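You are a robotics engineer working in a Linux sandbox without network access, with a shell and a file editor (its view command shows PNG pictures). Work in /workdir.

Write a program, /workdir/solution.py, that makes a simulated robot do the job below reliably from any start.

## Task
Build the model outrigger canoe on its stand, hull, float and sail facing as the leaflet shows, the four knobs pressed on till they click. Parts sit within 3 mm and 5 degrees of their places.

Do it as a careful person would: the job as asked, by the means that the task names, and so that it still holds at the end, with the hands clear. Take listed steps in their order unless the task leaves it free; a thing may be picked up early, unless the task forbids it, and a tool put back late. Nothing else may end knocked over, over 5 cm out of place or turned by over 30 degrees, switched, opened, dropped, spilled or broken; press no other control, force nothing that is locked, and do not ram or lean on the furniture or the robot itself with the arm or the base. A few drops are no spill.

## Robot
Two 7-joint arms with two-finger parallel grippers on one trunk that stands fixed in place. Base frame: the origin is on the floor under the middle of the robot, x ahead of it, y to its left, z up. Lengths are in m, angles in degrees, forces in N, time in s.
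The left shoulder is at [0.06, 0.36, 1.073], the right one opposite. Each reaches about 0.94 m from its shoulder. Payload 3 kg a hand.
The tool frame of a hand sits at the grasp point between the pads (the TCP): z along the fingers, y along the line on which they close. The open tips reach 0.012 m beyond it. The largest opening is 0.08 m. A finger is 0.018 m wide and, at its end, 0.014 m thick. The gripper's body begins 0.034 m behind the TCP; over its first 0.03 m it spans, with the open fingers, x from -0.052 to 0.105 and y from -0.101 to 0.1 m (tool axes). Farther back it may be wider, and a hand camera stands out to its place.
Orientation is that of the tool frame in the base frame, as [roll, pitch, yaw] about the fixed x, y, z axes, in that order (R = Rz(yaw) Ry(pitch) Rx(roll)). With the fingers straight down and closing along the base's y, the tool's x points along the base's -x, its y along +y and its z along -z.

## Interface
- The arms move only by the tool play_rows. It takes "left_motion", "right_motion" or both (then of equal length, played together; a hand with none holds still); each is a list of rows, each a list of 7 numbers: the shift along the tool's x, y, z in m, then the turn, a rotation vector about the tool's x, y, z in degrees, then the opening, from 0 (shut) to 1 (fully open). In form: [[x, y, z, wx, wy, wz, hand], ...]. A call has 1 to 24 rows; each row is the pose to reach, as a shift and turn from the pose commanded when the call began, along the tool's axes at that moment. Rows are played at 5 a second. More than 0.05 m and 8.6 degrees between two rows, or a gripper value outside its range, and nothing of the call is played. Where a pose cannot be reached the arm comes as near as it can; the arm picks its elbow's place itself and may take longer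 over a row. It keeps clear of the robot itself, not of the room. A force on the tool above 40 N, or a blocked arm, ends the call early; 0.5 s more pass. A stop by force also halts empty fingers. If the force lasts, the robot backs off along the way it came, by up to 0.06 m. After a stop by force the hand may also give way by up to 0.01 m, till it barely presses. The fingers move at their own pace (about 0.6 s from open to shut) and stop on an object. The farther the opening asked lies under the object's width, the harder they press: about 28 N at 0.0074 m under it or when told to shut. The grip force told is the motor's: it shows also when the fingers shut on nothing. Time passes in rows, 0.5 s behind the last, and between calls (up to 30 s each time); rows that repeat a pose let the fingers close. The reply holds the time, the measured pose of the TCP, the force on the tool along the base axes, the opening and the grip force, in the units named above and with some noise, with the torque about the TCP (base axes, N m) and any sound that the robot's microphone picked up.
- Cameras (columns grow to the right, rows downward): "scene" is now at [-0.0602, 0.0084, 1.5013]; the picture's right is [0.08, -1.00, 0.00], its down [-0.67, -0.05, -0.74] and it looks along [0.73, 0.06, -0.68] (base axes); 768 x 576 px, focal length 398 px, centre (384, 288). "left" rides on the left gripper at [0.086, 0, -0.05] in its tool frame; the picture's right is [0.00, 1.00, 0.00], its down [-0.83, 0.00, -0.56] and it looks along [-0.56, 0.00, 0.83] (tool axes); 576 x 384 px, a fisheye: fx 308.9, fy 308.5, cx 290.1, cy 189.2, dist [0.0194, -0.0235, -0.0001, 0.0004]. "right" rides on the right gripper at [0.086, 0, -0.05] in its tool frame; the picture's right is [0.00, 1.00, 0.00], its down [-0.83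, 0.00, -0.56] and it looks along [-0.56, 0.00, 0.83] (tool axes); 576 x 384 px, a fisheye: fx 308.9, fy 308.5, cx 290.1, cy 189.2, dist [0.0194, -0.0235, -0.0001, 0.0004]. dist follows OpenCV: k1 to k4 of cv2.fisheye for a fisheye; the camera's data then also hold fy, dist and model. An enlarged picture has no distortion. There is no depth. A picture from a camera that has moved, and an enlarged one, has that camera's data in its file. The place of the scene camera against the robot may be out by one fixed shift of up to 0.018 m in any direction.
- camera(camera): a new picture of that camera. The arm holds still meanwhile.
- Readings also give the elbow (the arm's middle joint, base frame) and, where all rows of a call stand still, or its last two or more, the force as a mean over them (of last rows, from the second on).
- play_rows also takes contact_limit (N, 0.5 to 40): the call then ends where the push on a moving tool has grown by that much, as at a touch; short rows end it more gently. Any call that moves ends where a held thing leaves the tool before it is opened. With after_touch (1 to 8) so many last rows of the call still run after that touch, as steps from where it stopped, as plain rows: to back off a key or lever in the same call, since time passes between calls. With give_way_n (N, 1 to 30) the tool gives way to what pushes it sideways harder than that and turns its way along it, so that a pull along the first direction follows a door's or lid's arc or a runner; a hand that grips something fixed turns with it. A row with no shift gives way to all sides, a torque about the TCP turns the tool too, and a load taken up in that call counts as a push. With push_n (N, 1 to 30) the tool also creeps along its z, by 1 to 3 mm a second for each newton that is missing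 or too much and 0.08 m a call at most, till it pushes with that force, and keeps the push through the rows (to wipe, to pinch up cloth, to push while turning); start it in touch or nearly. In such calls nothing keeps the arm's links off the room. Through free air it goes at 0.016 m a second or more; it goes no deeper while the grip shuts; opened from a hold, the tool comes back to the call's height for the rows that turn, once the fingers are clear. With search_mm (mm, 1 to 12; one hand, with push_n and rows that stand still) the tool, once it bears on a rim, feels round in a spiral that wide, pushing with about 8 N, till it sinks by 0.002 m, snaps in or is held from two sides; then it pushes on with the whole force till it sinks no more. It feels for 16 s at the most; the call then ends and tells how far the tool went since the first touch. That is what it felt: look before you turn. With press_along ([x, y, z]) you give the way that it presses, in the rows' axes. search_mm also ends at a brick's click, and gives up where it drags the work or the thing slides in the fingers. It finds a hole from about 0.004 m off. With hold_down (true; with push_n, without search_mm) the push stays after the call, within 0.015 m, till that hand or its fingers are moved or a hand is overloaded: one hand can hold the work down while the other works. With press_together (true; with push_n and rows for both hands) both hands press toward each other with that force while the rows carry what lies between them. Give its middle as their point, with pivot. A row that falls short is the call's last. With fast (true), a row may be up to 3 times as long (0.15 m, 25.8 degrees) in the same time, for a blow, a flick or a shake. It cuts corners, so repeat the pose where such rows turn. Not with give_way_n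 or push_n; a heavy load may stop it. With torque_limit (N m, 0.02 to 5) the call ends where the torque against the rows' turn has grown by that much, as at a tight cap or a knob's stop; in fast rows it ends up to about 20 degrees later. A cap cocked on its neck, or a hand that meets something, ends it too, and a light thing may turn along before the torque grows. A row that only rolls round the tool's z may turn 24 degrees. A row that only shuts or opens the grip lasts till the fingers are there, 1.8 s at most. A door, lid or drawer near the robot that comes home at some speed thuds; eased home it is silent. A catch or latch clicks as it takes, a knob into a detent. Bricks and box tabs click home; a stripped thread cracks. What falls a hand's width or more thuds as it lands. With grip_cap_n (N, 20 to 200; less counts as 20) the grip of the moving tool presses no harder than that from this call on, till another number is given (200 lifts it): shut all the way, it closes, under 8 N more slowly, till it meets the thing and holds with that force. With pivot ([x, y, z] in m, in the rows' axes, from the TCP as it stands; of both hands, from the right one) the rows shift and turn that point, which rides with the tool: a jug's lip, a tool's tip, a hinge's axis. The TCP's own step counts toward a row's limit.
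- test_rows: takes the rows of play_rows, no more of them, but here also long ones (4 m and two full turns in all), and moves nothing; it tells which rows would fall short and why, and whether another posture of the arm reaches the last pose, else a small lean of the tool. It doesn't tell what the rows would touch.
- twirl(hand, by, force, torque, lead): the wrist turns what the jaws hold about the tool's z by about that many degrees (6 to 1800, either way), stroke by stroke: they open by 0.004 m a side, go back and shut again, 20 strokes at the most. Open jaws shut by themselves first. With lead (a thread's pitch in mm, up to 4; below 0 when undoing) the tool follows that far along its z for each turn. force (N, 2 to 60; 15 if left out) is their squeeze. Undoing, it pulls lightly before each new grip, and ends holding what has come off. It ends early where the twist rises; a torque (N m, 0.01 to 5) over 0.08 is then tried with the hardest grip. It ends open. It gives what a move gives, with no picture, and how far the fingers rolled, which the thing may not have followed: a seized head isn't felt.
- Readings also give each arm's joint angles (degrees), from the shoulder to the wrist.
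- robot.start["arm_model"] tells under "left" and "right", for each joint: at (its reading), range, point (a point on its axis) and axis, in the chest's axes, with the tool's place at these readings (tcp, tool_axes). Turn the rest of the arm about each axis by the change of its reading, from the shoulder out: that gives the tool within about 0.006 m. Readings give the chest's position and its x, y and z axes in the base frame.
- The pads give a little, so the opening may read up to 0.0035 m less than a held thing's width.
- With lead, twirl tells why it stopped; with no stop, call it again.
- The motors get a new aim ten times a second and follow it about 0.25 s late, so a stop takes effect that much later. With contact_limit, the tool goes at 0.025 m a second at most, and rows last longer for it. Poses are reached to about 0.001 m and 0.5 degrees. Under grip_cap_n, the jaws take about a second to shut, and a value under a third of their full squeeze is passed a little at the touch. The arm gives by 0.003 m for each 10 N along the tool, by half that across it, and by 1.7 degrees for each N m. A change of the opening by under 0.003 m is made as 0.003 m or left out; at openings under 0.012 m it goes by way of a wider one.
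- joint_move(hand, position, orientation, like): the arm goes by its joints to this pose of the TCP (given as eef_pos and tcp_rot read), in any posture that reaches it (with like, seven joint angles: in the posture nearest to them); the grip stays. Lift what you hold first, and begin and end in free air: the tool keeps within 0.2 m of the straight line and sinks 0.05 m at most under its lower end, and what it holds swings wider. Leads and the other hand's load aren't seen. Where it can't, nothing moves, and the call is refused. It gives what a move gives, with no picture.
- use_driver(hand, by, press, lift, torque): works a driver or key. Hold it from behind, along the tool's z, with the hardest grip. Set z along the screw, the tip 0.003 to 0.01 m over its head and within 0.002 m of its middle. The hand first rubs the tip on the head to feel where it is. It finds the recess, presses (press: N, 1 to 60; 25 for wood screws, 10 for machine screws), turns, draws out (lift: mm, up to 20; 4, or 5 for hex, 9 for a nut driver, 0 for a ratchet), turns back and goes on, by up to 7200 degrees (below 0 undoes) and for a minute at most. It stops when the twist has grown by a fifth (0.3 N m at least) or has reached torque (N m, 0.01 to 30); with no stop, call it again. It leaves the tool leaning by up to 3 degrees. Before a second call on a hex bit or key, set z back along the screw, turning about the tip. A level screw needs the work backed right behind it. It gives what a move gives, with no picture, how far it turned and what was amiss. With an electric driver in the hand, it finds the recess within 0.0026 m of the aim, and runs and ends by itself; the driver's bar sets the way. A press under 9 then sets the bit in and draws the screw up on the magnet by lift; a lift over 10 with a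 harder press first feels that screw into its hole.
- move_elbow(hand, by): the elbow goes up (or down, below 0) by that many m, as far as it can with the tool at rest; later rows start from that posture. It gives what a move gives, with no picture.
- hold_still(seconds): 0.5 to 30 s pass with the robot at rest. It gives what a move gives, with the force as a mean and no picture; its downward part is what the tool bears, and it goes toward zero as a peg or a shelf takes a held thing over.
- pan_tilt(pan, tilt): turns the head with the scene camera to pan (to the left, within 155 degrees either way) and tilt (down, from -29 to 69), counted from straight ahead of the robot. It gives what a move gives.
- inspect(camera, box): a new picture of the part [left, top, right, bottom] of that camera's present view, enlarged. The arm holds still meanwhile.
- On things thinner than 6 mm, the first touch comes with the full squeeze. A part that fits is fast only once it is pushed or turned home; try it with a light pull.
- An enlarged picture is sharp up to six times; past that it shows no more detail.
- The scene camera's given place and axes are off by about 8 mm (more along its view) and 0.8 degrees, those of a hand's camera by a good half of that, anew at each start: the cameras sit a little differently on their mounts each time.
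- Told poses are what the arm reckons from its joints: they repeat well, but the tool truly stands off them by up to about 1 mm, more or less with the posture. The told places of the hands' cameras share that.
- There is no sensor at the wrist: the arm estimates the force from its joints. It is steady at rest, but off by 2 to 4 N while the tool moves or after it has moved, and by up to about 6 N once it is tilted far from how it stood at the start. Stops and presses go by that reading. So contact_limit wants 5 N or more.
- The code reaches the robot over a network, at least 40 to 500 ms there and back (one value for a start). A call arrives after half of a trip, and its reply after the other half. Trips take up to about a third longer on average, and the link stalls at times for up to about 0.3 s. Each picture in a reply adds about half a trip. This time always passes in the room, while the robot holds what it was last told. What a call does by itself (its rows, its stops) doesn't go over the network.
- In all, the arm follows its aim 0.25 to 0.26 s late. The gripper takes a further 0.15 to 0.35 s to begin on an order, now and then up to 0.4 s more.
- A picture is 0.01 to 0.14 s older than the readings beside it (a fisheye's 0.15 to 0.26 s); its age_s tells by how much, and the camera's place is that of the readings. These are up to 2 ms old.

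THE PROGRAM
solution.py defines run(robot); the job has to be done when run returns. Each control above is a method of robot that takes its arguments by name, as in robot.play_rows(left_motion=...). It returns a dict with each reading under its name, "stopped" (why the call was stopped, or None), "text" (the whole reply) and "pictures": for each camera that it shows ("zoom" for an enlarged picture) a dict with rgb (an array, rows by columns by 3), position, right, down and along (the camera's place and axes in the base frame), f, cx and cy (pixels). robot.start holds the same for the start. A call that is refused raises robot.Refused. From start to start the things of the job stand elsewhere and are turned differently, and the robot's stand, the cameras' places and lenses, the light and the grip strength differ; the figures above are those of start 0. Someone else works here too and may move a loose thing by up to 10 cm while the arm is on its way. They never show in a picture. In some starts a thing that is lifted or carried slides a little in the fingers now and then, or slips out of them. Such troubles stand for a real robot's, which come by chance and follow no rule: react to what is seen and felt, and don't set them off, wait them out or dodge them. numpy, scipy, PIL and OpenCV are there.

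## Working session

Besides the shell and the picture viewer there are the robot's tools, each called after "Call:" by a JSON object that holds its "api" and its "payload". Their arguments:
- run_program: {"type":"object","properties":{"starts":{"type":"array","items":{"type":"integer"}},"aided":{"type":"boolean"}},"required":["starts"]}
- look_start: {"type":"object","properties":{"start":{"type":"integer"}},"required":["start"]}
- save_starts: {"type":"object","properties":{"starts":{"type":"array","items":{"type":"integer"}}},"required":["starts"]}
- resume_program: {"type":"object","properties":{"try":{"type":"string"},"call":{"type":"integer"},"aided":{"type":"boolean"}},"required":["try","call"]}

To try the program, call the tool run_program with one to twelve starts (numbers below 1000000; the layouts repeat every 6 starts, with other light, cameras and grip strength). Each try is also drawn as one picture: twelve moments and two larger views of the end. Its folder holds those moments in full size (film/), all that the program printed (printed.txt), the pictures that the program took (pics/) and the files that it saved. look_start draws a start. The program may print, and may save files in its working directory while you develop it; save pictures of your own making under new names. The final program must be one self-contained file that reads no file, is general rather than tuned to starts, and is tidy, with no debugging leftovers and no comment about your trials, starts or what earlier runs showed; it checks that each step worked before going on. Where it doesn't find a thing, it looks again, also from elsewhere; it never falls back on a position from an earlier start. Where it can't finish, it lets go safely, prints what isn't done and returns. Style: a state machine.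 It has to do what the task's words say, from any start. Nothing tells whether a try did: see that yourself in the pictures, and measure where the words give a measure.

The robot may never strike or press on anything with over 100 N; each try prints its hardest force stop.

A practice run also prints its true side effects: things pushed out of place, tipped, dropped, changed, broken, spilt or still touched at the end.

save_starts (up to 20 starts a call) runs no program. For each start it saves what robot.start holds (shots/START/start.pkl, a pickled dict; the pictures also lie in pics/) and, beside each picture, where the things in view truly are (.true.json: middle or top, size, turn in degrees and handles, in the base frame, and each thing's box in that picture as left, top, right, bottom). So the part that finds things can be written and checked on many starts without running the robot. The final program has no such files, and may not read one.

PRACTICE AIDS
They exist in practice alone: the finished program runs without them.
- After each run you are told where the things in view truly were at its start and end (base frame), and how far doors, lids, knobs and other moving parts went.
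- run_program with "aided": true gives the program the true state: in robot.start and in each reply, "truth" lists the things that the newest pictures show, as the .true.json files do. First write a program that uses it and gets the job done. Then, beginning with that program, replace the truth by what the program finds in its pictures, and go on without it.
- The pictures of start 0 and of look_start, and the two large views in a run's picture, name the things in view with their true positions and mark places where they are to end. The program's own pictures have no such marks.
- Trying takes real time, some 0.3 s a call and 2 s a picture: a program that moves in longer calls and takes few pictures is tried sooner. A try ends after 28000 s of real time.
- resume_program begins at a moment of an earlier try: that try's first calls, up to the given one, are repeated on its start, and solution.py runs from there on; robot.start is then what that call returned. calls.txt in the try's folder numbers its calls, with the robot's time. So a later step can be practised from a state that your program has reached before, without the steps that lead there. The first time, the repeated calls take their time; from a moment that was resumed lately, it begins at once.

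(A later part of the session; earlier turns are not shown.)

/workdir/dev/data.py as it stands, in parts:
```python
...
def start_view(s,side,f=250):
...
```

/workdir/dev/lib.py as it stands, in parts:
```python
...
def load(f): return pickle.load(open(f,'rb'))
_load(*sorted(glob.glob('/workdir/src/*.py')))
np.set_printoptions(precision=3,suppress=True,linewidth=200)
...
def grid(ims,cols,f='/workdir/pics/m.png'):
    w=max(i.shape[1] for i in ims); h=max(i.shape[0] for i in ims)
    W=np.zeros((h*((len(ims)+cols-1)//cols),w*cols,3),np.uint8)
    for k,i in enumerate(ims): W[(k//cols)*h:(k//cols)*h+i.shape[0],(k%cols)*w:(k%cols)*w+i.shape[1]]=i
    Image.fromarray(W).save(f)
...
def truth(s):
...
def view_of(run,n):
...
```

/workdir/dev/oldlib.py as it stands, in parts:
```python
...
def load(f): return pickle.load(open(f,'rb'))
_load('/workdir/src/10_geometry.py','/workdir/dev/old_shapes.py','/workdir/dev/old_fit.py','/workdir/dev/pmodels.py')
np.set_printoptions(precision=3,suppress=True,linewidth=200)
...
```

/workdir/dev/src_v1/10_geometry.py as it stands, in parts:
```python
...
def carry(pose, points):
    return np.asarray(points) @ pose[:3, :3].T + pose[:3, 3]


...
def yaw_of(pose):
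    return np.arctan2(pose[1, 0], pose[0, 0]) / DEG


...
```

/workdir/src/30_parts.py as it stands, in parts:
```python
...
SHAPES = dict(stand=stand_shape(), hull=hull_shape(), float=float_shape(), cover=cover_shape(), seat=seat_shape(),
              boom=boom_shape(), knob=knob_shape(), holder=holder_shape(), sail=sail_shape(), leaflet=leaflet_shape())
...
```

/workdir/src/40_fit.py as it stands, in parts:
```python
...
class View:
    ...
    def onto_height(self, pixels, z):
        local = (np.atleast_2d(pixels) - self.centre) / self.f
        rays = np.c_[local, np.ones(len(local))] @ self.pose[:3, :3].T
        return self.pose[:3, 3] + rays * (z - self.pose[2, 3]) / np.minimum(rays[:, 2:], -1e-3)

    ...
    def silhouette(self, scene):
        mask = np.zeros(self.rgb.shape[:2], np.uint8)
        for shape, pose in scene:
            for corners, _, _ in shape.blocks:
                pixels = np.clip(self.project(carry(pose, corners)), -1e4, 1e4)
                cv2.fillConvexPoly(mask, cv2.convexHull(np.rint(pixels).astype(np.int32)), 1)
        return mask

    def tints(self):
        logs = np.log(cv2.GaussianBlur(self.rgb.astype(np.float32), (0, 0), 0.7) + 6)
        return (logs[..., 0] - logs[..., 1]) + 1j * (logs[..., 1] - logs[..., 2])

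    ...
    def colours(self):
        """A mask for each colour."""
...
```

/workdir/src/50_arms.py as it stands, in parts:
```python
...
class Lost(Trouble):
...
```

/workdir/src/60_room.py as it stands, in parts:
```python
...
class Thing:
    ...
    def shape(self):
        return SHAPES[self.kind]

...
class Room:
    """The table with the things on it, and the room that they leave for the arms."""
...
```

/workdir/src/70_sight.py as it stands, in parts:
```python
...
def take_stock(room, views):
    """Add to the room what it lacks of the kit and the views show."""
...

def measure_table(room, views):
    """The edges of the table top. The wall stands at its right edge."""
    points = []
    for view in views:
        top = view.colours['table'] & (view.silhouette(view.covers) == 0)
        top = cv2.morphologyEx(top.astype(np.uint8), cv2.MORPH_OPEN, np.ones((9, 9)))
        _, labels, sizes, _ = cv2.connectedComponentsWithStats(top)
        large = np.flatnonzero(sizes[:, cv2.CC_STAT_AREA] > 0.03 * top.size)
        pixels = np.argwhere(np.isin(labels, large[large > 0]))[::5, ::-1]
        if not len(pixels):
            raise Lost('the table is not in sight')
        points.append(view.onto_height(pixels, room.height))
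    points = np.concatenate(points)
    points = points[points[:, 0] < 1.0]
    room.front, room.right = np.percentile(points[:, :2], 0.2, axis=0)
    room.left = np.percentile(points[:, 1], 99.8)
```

```bash
cd /workdir && cat > dev/t_survey.py <<'EOF'
exec(open('/workdir/dev/data.py').read())
def judge(name,vs,T):
    t0=time.time(); room=Room(); measure_table(room,vs); take_stock(room,vs); msg=[]; left=list(room.things)
    for k,p in T:
        c=[t for t in left if t.kind==k and np.linalg.norm(t.middle-carry(p,SHAPES[k].middle))<(0.03 if k in('leaflet','sail') else 0.015)]
        if not c: msg.append('MISS '+k); continue
        left.remove(c[0]); per=dict(seat=180,boom=180,holder=90,knob=1e-9).get(k,360); d=(yaw_of(c[0].pose)-yaw_of(p)+per/2)%per-per/2
        if abs(d)>6: msg.append(f'YAW {k} {d:.0f}')
    have={k for k,p in T}; msg+=['FALSE %s %s'%(t.kind,(t.middle*1e3).round()) for t in left if t.kind in have]
    print(name,'%.0fs'%(time.time()-t0),'%.3f %.3f %.3f'%(room.front,room.right,room.left),msg,flush=True)
if sys.argv[1]=='runs':
    for d in sorted(sum((glob.glob(f'/workdir/runs/{r}*') for r in sys.argv[2:]),[])):
        run=os.path.basename(d); judge(run,[view_of(run,n) for n in(5,6)],truth(int(run.split('start')[1])%6))
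else:
    for s in range(int(sys.argv[1]),int(sys.argv[2])): judge(s,[start_view(s,x) for x in('left','right')],truth(s))
EOF
(python3 dev/t_survey.py runs 029 032 > /tmp/a.txt; python3 dev/t_survey.py 1002 1016 >> /tmp/a.txt) & python3 dev/t_survey.py 1016 1042 > /tmp/b.txt; wait; cat /tmp/a.txt /tmp/b.txt | cut -c1-150
```

```text
029_start12 16s 0.524 -0.535 0.695 []
029_start13 16s 0.525 -0.535 0.693 []
029_start14 16s 0.522 -0.536 0.691 []
029_start15 17s 0.525 -0.534 0.692 []
029_start16 18s 0.523 -0.533 0.691 []
029_start17 17s 0.526 -0.536 0.690 []
032_start18 15s 0.525 -0.536 0.692 []
032_start19 15s 0.526 -0.534 0.691 []
032_start20 14s 0.427 -0.535 0.690 ['MISS cover', 'MISS cover']
032_start21 18s 0.523 -0.535 0.691 []
032_start22 18s 0.525 -0.535 0.690 []
032_start23 17s 0.525 -0.536 0.691 []
1002 17s 0.521 -0.536 0.683 []
1003 18s 0.516 -0.532 0.685 []
1004 17s 0.520 -0.537 0.699 []
1005 18s 0.533 -0.526 0.687 []
1006 19s 0.527 -0.536 0.697 []
1007 17s 0.526 -0.539 0.699 []
1008 18s 0.526 -0.539 0.696 []
1009 17s 0.528 -0.541 0.685 []
1010 19s 0.523 -0.536 0.692 ['YAW sail 9']
1011 16s 0.527 -0.543 0.680 []
1012 18s 0.523 -0.537 0.692 ['MISS sail', 'FALSE sail [ 845. -275.  861.]']
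1013 17s 0.530 -0.540 0.678 []
1014 17s 0.523 -0.540 0.681 []
1015 19s 0.520 -0.540 0.685 []
1016 17s 0.517 -0.543 0.695 []
1017 16s 0.516 -0.531 0.710 []
1018 18s 0.520 -0.528 0.698 []
1019 16s 0.528 -0.530 0.699 ['YAW sail -11']
1020 17s 0.526 -0.527 0.685 []
1021 19s 0.524 -0.544 0.691 []
1022 16s 0.523 -0.532 0.678 []
1023 16s 0.524 -0.539 0.706 []
1024 16s 0.528 -0.528 0.687 []
1025 17s 0.522 -0.535 0.695 ['MISS cover', 'MISS knob', 'MISS holder', 'FALSE holder [ 802. -302.  756.]', 'FALSE cover [782. 322. 763.]', 'FALSE knob
1026 16s 0.525 -0.539 0.683 []
1027 16s 0.515 -0.539 0.676 []
1028 18s 0.524 -0.536 0.684 []
1029 18s 0.526 -0.537 0.688 []
1030 17s 0.521 -0.535 0.704 ['MISS sail', 'MISS cover', 'MISS cover', 'FALSE sail [ 852. -284.  860.]']
1031 17s 0.519 -0.535 0.693 ['YAW sail -13']
1032 18s 0.529 -0.531 0.672 ['MISS stand', 'FALSE stand [817. 111. 751.]']
1033 19s 0.530 -0.537 0.693 []
1034 18s 0.520 -0.531 0.683 []
1035 18s 0.523 -0.548 0.677 []
1036 18s 0.526 -0.531 0.694 ['YAW sail -21', 'MISS cover', 'FALSE cover [915. 324. 763.]']
1037 16s 0.522 -0.531 0.677 ['MISS float', 'MISS cover', 'MISS cover']
1038 16s 0.532 -0.546 0.685 ['MISS leaflet', 'FALSE leaflet [1032.  187.  872.]']
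1039 17s 0.519 -0.539 0.708 ['YAW seat -7', 'MISS knob', 'FALSE knob [ 664. -232.  747.]']
1040 18s 0.527 -0.538 0.678 ['MISS stand', 'MISS float', 'MISS cover', 'FALSE stand [822.  94. 751.]', 'FALSE float [972. 302. 772.]']
1041 16s 0.531 -0.536 0.688 []
```

```bash
cd /workdir && cat > dev/ed.py <<'EOF'
def sub(f,a,b):
    s=open(f).read(); assert s.count(a)==1,(f,a,s.count(a)); open(f,'w').write(s.replace(a,b))
def between(f,a,b,new):
    s=open(f).read(); i=s.index(a); j=s.index(b,i) if b else len(s); open(f,'w').write(s[:i]+new+s[j:])
G,SH,PA,FI,AR,RO,SI,JO=['/workdir/src/'+n+'.py' for n in('10_geometry','20_shapes','30_parts','40_fit','50_arms','60_room','70_sight','80_job')]
EOF
python3 - <<'EOF'
exec(open('/workdir/dev/ed.py').read())
sub(FI,'''        logs = np.log(cv2.GaussianBlur(self.rgb.astype(np.float32), (0, 0), 0.7) + 6)
        return (logs[..., 0] - logs[..., 1]) + 1j * (logs[..., 1] - logs[..., 2])''','''        """Each pixel's tint as a complex number; a red that is burnt out counts a little more."""
        red, green, blue = np.log(cv2.GaussianBlur(self.rgb.astype(np.float32), (0, 0), 0.7) + 6).transpose(2, 0, 1)
        burnt = np.clip((red - np.log(235)) * 1.5, 0, 1) * np.clip((green - blue) * 4, 0, 1)
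        return (red - green + burnt) + 1j * (green - blue)''')
between(SI,'def measure_table','    points = np.concatenate(points)','''def measure_table(room, views):
    """The edges of the table top. The wall stands at its right edge."""
    points = []
    for view in views:
        top = view.colours['table'] & (view.silhouette(view.covers) == 0)
        count, labels = cv2.connectedComponents(cv2.morphologyEx(top.astype(np.uint8), cv2.MORPH_OPEN, np.ones((9, 9))))
        patches = [np.argwhere(labels == label)[::5, ::-1] for label in range(1, count)]
        patches = [view.onto_height(patch, room.height) for patch in patches if len(patch) > 1000]
        points += [patch for patch in patches if 0.55 < np.median(patch[:, 0]) < 1.0]
    if not points:
        raise Lost('the table is not in sight')
''')
EOF
cat > /tmp/p.py <<'EOF'
exec(open('/workdir/dev/data.py').read())
ims=[]
pal=dict(table=(0,0,120),grey=(128,128,128),brown=(150,80,0),tan=(255,220,170),yellow=(255,255,0),red=(255,0,0),teal=(0,255,255))
for v in (view_of('032_start20',5),view_of('032_start20',6),start_view(1037,'left')):
    m=np.zeros_like(v.rgb)
    for k,c in pal.items(): m[v.colours[k]]=c
    r=0 if v.rgb.shape[0]<500 else 100
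    ims+=[v.rgb[r:r+350],m[r:r+350]]
grid(ims,2)
EOF
python3 /tmp/p.py; python3 dev/t_survey.py runs 032_start20; python3 dev/t_survey.py 1037 1038; python3 dev/t_survey.py 1030 1031
```

```text
032_start20 9s 0.427 -0.535 0.690 []
1037 10s 0.522 -0.530 0.677 []
1030 10s 0.521 -0.535 0.704 ['MISS sail', 'FALSE sail [ 852. -283.  860.]']
```

View /workdir/pics/m.png

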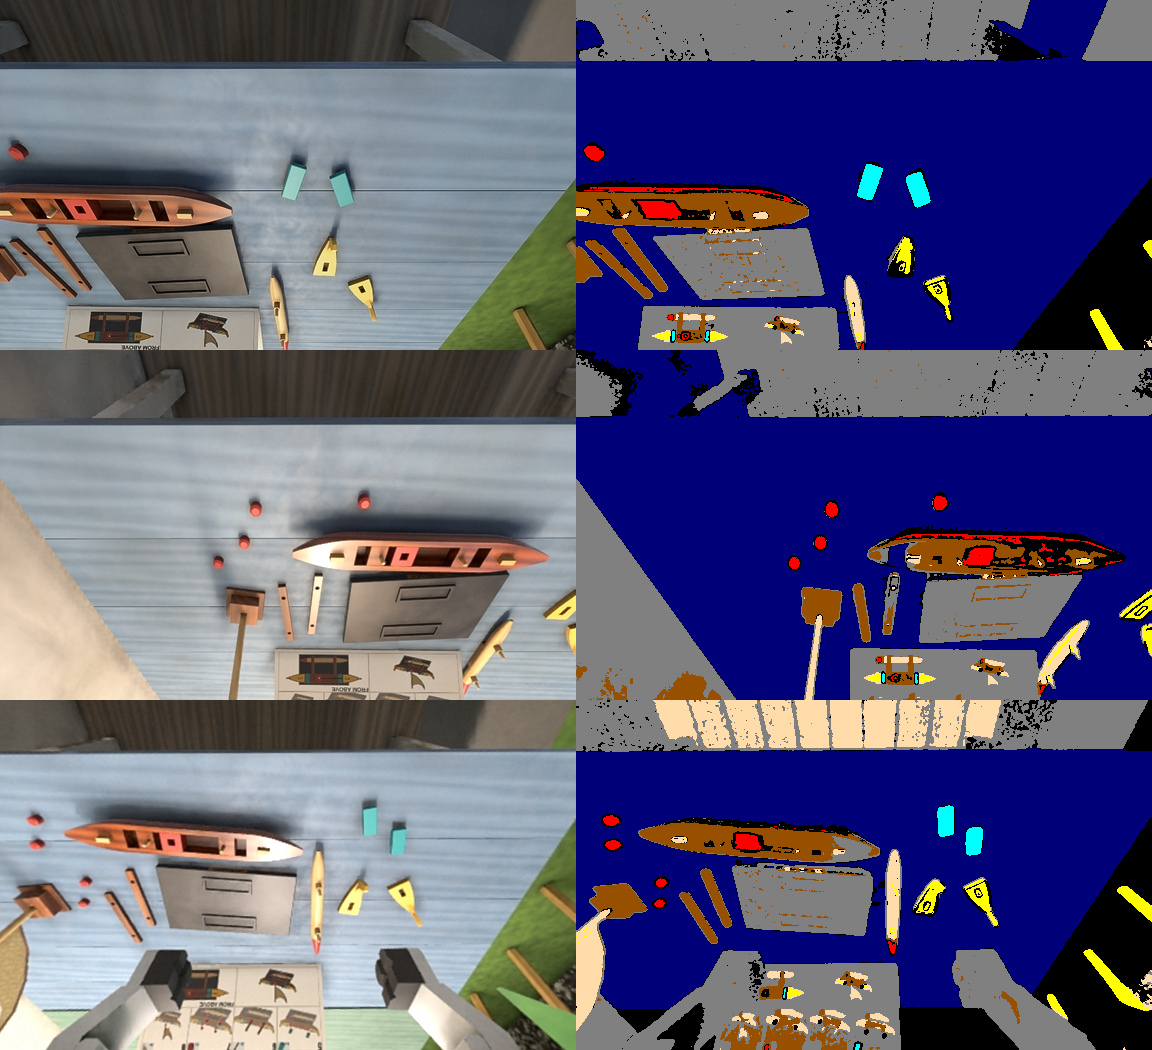

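```bash
cd /workdir; wc -l src/*; cat src/10_geometry.py src/20_shapes.py src/30_parts.py
```

```text
   83 src/10_geometry.py
  130 src/20_shapes.py
  152 src/30_parts.py
  316 src/40_fit.py
  236 src/50_arms.py
  284 src/60_room.py
   79 src/70_sight.py
  454 src/80_job.py
 1734 total
import itertools
from dataclasses import dataclass, field
from functools import cached_property

import cv2
import numpy as np
from scipy.spatial import ConvexHull, cKDTree
from scipy.spatial.transform import Rotation

MM = 0.001
DEG = np.pi / 180
UP = np.array([0.0, 0.0, 1.0])


# ---------------------------------------------------------------- geometry

def turn(axis, degrees):
    """Rotation matrix about the axis 'x', 'y' or 'z'."""
    return Rotation.from_euler(axis, degrees, degrees=True).as_matrix()


def frame(position=(0, 0, 0), rotation=np.eye(3)):
    pose = np.eye(4)
    pose[:3, :3], pose[:3, 3] = rotation, position
    return pose


def flat(x, y, z, yaw=0.0):
    return frame((x, y, z), turn('z', yaw))


def inverse(pose):
    return frame(-pose[:3, :3].T @ pose[:3, 3], pose[:3, :3].T)


def carry(pose, points):
    return np.asarray(points) @ pose[:3, :3].T + pose[:3, 3]


def shifted(pose, shift):
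    return frame(pose[:3, 3] + shift, pose[:3, :3])


def raised(pose, height):
    return shifted(pose, UP * height)


def rotvec(rotation):
    return Rotation.from_matrix(rotation).as_rotvec()


def nudged(pose, step):
    """The pose shifted by step[:3] and turned about its own origin by step[3:]."""
    return frame(pose[:3, 3] + step[:3], Rotation.from_rotvec(step[3:]).as_matrix() @ pose[:3, :3])


def difference(pose, origin):
    """The step that nudges origin onto pose."""
    return np.r_[pose[:3, 3] - origin[:3, 3], rotvec(pose[:3, :3] @ origin[:3, :3].T)]


def apart(a, b):
    """Distance and angle (degrees) between two poses."""
    step = difference(a, b)
    return np.linalg.norm(step[:3]), np.linalg.norm(step[3:]) / DEG


def between(a, b, share):
    return nudged(a, difference(b, a) * share)


def yaw_of(pose):
    return np.arctan2(pose[1, 0], pose[0, 0]) / DEG


def lean_of(pose):
    return np.arccos(np.clip(pose[2, 2], -1, 1)) / DEG


def unit(vectors):
    return vectors / (np.linalg.norm(vectors, axis=-1, keepdims=True) + 1e-12)


# ------------------------------------------------------------------ shapes

class Shape:
    """A rigid shape made of lofted solids and rims of holes. It is described in mm."""

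    def __init__(self):
        self.blocks, self.quads, self.lines = [], [], []

    def loft(self, rings, colour, convex=True, crease=32, drawn=True):
        rings = np.array(rings, float) * MM
        ahead = np.roll(rings, -1, 1)
        centres = rings.mean(1, keepdims=True)
        sides = unit(np.cross(ahead[1:] - rings[:-1], rings[1:] - ahead[:-1]))
        outward = (rings + ahead) / 2 - centres
        sides *= np.sign(np.sum(sides * (outward[1:] + outward[:-1])))
        caps = []
        for end, inner in ((0, 1), (-1, -2)):
            normal = unit(np.cross(rings[end] - centres[end], ahead[end] - centres[end]).sum(0))
            normal *= np.sign(normal @ (centres[end] - centres[inner])[0])
            caps.append(np.broadcast_to(normal, (1, *rings.shape[1:])))
            self.quads += [(a, b, centres[end, 0], centres[end, 0]) for a, b in zip(rings[end], ahead[end])]
        self.quads += zip(*(c.reshape(-1, 3) for c in (rings[:-1], ahead[:-1], ahead[1:], rings[1:])))
        faces = np.concatenate([caps[0], sides, caps[1]])
        solid = len(self.blocks)
        if drawn:
            self._add_lines(rings, ahead, faces[:-1], faces[1:], crease, solid)
            self._add_lines(rings[:-1], rings[1:], sides, np.roll(sides, 1, 1), crease, solid)
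        pieces = [rings] if convex else [rings[i:i + 2] for i in range(len(rings) - 1)]
        self.blocks += [(piece.reshape(-1, 3), colour, solid) for piece in pieces]
        return solid

    def _add_lines(self, start, end, left, right, crease, solid):
        start, end, left, right = (a.reshape(-1, 3) for a in (start, end, left, right))
        sharp = np.sum(left * right, 1) <= np.cos(crease * DEG)
        self.lines.append(np.c_[start, end, left, right, sharp, np.full(len(start), solid)])

    def prism(self, outline, low, high, colour, **options):
        return self.loft([[(x, y, z) for x, y in outline] for z in (low, high)], colour, **options)

    def box(self, x, y, z, colour, **options):
        return self.prism(rectangle(x, y), *z, colour, **options)

    def lathe(self, x, y, profile, colour, sides=20, **options):
        return self.loft([[(a, b, z) for a, b in circle(x, y, r, sides)] for z, r in profile], colour, **options)

    def rim(self, ring, normal, solid):
        """The outline of a hole in a flat face."""
        ring = np.array(ring, float) * MM
        normals = np.broadcast_to(np.array(normal, float), ring.shape)
        self._add_lines(ring, np.roll(ring, -1, 0), normals, normals, 0, solid)

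    def wire(self, start, end):
        """A bare edge that shows from every side."""
        self._add_lines(np.array(start) * MM, np.array(end) * MM, UP, -UP, 0, -2)

    def finish(self):
        pieces = []
        for line in itertools.chain(*self.lines):
            ends = np.linspace(line[0:3], line[3:6], 2 + int(np.linalg.norm(line[3:6] - line[0:3]) / (50 * MM)))
            pieces += [np.r_[start, end, line[6:]] for start, end in zip(ends, ends[1:])]
        self.lines = np.reshape(pieces, (-1, 14))
        self.corners = np.concatenate([block[0] for block in self.blocks])
        self.low, self.high = self.corners.min(0), self.corners.max(0)
        self.middle = (self.low + self.high) / 2
        self.radius = np.linalg.norm(self.corners - self.middle, axis=1).max()
        self.planes = [np.unique(ConvexHull(block[0]).equations.round(5), axis=0) for block in self.blocks]
        return self

    @cached_property
    def cloud(self):
        """Points all over the surface, a few mm apart."""
        pitch, points = max(3 * MM, self.radius / 35), []
        for a, b, c, d in self.quads:
            u = np.linspace(0, 1, 2 + int(np.linalg.norm(b - a) / pitch))[:, None, None]
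            v = np.linspace(0, 1, 2 + int(np.linalg.norm(d - a) / pitch))[None, :, None]
            points.append(((a + u * (b - a)) * (1 - v) + (d + u * (c - d)) * v).reshape(-1, 3))
        points = np.concatenate(points)
        return points[np.unique(np.round(points / (0.6 * pitch)), axis=0, return_index=True)[1]]

    @cached_property
    def paint(self):
        """Points spread through the shape, by colour, with the colour's share of a match."""
        random, groups = np.random.default_rng(0), {}
        for (corners, colour, _), planes in zip(self.blocks, self.planes):
            points = random.uniform(corners.min(0), corners.max(0), (3000, 3))
            points = points[np.all(points @ planes[:, :3].T + planes[:, 3] < 0, 1)]
            groups.setdefault(colour, []).append((points, np.full(len(points), ConvexHull(corners).area / len(points))))
        paint = []
        for colour, parts in groups.items():
            points, area = (np.concatenate(part) for part in zip(*parts))
            share = 0.15 if paint else 1.15 - 0.15 * len(groups)
            paint.append((colour, random.choice(points, int(110 * share), p=area / area.sum())))
        return paint

    def hides(self, eye, points, solids):
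        """Which points lie behind this shape. A point isn't hidden by the solid that it belongs to."""
        rays = points - eye
        reach = 1 - 0.3 * MM / np.linalg.norm(rays, axis=1)
        hidden = np.zeros(len(points), bool)
        for (corners, _, solid), planes in zip(self.blocks, self.planes):
            centre = corners.mean(0) - eye
            size = np.linalg.norm(corners - eye - centre, axis=1).max()
            near = np.linalg.norm(np.cross(unit(rays), centre), axis=1) < size
            index = np.flatnonzero(near & ~hidden & (solids != solid))
            rate = rays[index] @ planes[:, :3].T
            rate[np.abs(rate) < 1e-12] = 1e-12
            crossing = -(planes[:, :3] @ eye + planes[:, 3] + 0.03 * MM) / rate
            enter = np.where(rate < 0, crossing, 0).max(1, initial=0)
            leave = np.where(rate > 0, crossing, 1).min(1, initial=1)
            hidden[index] = enter < np.minimum(leave, reach[index])
        return hidden


def rectangle(x, y):
    return [(x[0], y[0]), (x[1], y[0]), (x[1], y[1]), (x[0], y[1])]


def circle(x, y, radius, sides=20):
    angles = np.arange(sides) * 2 * np.pi / sides
    return list(zip(x + radius * np.cos(angles), y + radius * np.sin(angles)))


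def at_height(outline, z):
    return [(x, y, z) for x, y in outline]


def span(size, middle=0.0):
    return middle - size / 2, middle + size / 2


# ------------------------------------------------- the kit and the gripper (mm)

DECK, PIN_X, PEG_X, SEAT_X, STEP_X = 46, 58, 122, 85, 24
PLATE, HULL_Y, FLOAT_Y = 16, 45.4, -50.5


def stand_shape():
    shape = Shape()
    shape.loft([at_height(rectangle(span(260 - bevel), span(160 - bevel)), z)
                for z, bevel in ((0, 0), (PLATE - 1.5, 0), (PLATE, 3.2))], 'grey', crease=50)
    for y, inner, outer in ((45.8, (103.2, 24.1), (112, 34.5)), (-50.2, (83, 21.7), (92, 32.7))):
        cradle = shape.box(span(outer[0]), span(outer[1], y), (PLATE, 21.8), 'grey')
        shape.rim(at_height(rectangle(span(inner[0]), span(inner[1], y)), 21.8), UP, cradle)
    return shape.finish()


def add_pin(shape, x):
    shape.lathe(x, 0, [(DECK, 3.05), (62, 3.05), (64, 1.75)], 'tan', crease=50)


def hull_shape():
    shape, deck = Shape(), 45.5
    stations = [(100, 24.2, 7), (125, 22, 9.6), (145, 17.45, 13.6), (165, 11.6, 21.9), (185, 4.2, 35.4)]
    stations = [(-x, width, bottom) for x, width, bottom in stations[::-1]] + stations
    angles = np.linspace(0, np.pi, 13)
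    section = list(zip(np.sign(np.cos(angles)) * np.abs(np.cos(angles)) ** 0.62, np.abs(np.sin(angles)) ** 0.62))
    body = shape.loft([[(x, width * a, deck - (deck - bottom) * b) for a, b in section]
                       for x, width, bottom in stations], 'brown', crease=45)
    for x in ((-94.5, -75.7), (75.7, 94.5), (-50.5, 8), (40, 50.5)):
        shape.rim(at_height(rectangle(x, span(31.8)), deck), UP, body)
    shape.rim(at_height(rectangle(span(10.8, STEP_X), span(10.8)), deck), UP, body)
    shape.box((8, 40), span(31.8), (40, deck - 0.2), 'red', drawn=False)
    shape.box(span(99.7), span(21.4), (0, PLATE), 'brown')
    for side in (-1, 1):
        shape.box(span(20, side * 122.2), span(8), (deck, 56.4), 'tan')
        add_pin(shape, side * PIN_X)
    return shape.finish()


def float_shape():
    shape = Shape()
    stations = [(-125.3, 3.4, 21.8), (-109.2, 7.9, 20.3), (-89.2, 11.3, 19), (-70, 12.1, 18.9), (70, 12.1, 18.9),
                (88.7, 11.4, 20.8), (107.9, 8.1, 27.8), (125.3, 3.5, 38.6)]
    rings = np.array([[(x, y, z + rise) for y, rise in circle(0, 0, radius, 12)] for x, radius, z in stations])
    body = shape.loft(rings, 'tan', convex=False, crease=50)
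    shape.blocks[-2:] = [(corners, 'red', solid) for corners, _, solid in shape.blocks[-2:]]
    shape.rim(rings[5], unit(rings[5] + np.roll(rings[5], -1, 0) - 2 * rings[5].mean(0)), body)
    shape.box(span(79.8), span(19.4), (0, PLATE), 'tan')
    for side in (-1, 1):
        post = circle(side * PIN_X, 0, 6)
        shape.loft([[(x, y, 31 - y * y / 22) for x, y in post], at_height(post, DECK)], 'tan')
        add_pin(shape, side * PIN_X)
    return shape.finish()


def cover_shape():
    shape = Shape()
    side = [(-48, 20.9), (-36, 20.55), (-15, 18), (10, 12.35), (34.2, 5)]
    plate = shape.prism(side + [(x, -y) for x, y in side[::-1]], 0, 11.4, 'yellow')
    slot = rectangle(span(21.2, -26), span(9))
    shape.rim(at_height(slot, 11.4), UP, plate)
    mirrored = [(x, -y) for x, y in side]
    walls = [side[:3] + slot[2:], mirrored[:3] + slot[:2], [side[0], mirrored[0], slot[0], slot[3]],
             side[2:] + mirrored[2:]]
    shape.blocks = [(np.array(at_height(wall, 0) + at_height(wall, 11.4)) * MM, 'yellow', plate) for wall in walls]
    prow = [((13.1, 11.4), (33.9, 1.9)), ((28.5, 21.5), (44.85, 20)), ((35.65, 40.8), (48.3, 39.7)),
            ((42.7, 46.1), (42.8, 46))]
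    shape.loft([[(a[0], -3.9, a[1]), (b[0], -3.9, b[1]), (b[0], 3.9, b[1]), (a[0], 3.9, a[1])] for a, b in prow],
               'yellow', convex=False)
    return shape.finish()


def seat_shape():
    shape = Shape()
    shape.box(span(21.7), span(47.6), (10.3, 18.3), 'teal')
    shape.box(span(17.6), span(30.7), (0, 10.3), 'teal')
    return shape.finish()


def boom_shape():
    shape = Shape()
    bar = shape.box(span(145.1), span(13.9), (0.1, 9.7), 'brown')
    for x in (-47.9, 47.9):
        shape.rim(at_height(circle(x, 0, 3.75), 9.7), UP, bar)
        shape.rim(at_height(circle(x, 0, 3.75), 0.1), -UP, bar)
    return shape.finish()


def knob_shape():
    shape = Shape()
    body = shape.lathe(0, 0, [(0, 8), (11.7, 8), (14.85, 5.1)], 'red')
    shape.rim(at_height(circle(0, 0, 3.2), 0), -UP, body)
    return shape.finish()


def holder_shape():
    shape = Shape()
    shape.box(span(69.6), span(69.6), (0, 6.4), 'brown')
    block = shape.box(span(50), span(50), (6.4, 32), 'brown')
    shape.rim(at_height(rectangle(span(11.1), span(11.1)), 32), UP, block)
    return shape.finish()


def sail_shape():
    shape = Shape()
    shape.box(span(10), span(10), (0, 25), 'tan')
    shape.lathe(0, 0, [(25, 6), (225, 6)], 'tan', sides=16)
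    ribs = [(-6, 59, 194.5), (-35.5, 71.7, 170.7), (-53.1, 79.6, 164.8), (-65.8, 91.8, 160.5), (-94.2, 119, 172.4),
            (-118, 164, 203), (-124, 203, 205.7)]
    shape.loft([[(x, -1.5, low), (x, 1.5, low), (x, 1.5, high), (x, -1.5, high)] for x, low, high in ribs],
               'tan', convex=False)
    return shape.finish()


def leaflet_shape():
    shape = Shape()
    shape.loft([[(x, -96, 0), (x, 96, 0), (x, 38, 265)] for x in (-210, 210)], 'grey')
    shape.box(span(420), (-112, -100), (0, 0.2), 'table', drawn=False)
    return shape.finish()


SHAPES = dict(stand=stand_shape(), hull=hull_shape(), float=float_shape(), cover=cover_shape(), seat=seat_shape(),
              boom=boom_shape(), knob=knob_shape(), holder=holder_shape(), sail=sail_shape(), leaflet=leaflet_shape())


CAMERA_MOUNT = frame((0.086, 0, -0.048), turn('y', -34.3) @ turn('z', 90))
FINGER_EDGES = [((6.22, 1.5, 12.99), (7.6, 12, 12.17)), ((8.96, 1, -4.11), (9, 8.5, -4.25)),
                ((-8.96, 1, -4.11), (-9, 7.5, -4.25)), ((9.16, 9.51, 8.55), (9.52, 9.44, -5.5)),
                ((9.44, 14.28, 8.61), (9.63, 14.35, -5.49)), ((9.73, 16.67, -6.53), (11.12, 25.06, -21.18)),
                ((-8.7, 9.09, -6.72), (-9.46, 15.53, -18.03))]


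def finger_edges(width):
    """The straight edges of the fingers that the hand's own camera sees, in the tool frame."""
    shape = Shape()
    shape.box(span(40), span(200), (-100, -60), 'grey', drawn=False)
    for side, ends in itertools.product((-1, 1), FINGER_EDGES):
        shape.wire(*((x, side * (y + width / MM / 2), z) for x, y, z in ends))
    return shape.finish()


def gripper_cover(width):
    """What the gripper hides from its own camera, with a small margin."""
    shape, gap = Shape(), width / MM / 2
    for side in (-1, 1):
        for sections in (((11.5, 9.5, -0.5, 15), (-5, 10, -0.5, 16)), ((-5, 10.5, 7, 17), (-36, 14, 12, 36))):
            shape.loft([at_height(rectangle((-x, x), (side * (gap + near), side * (gap + far))), z)
                        for z, x, near, far in sections], 'grey', drawn=False)
    shape.box(span(45), span(204), (-100, -34), 'grey', drawn=False)
    return shape.finish()
```

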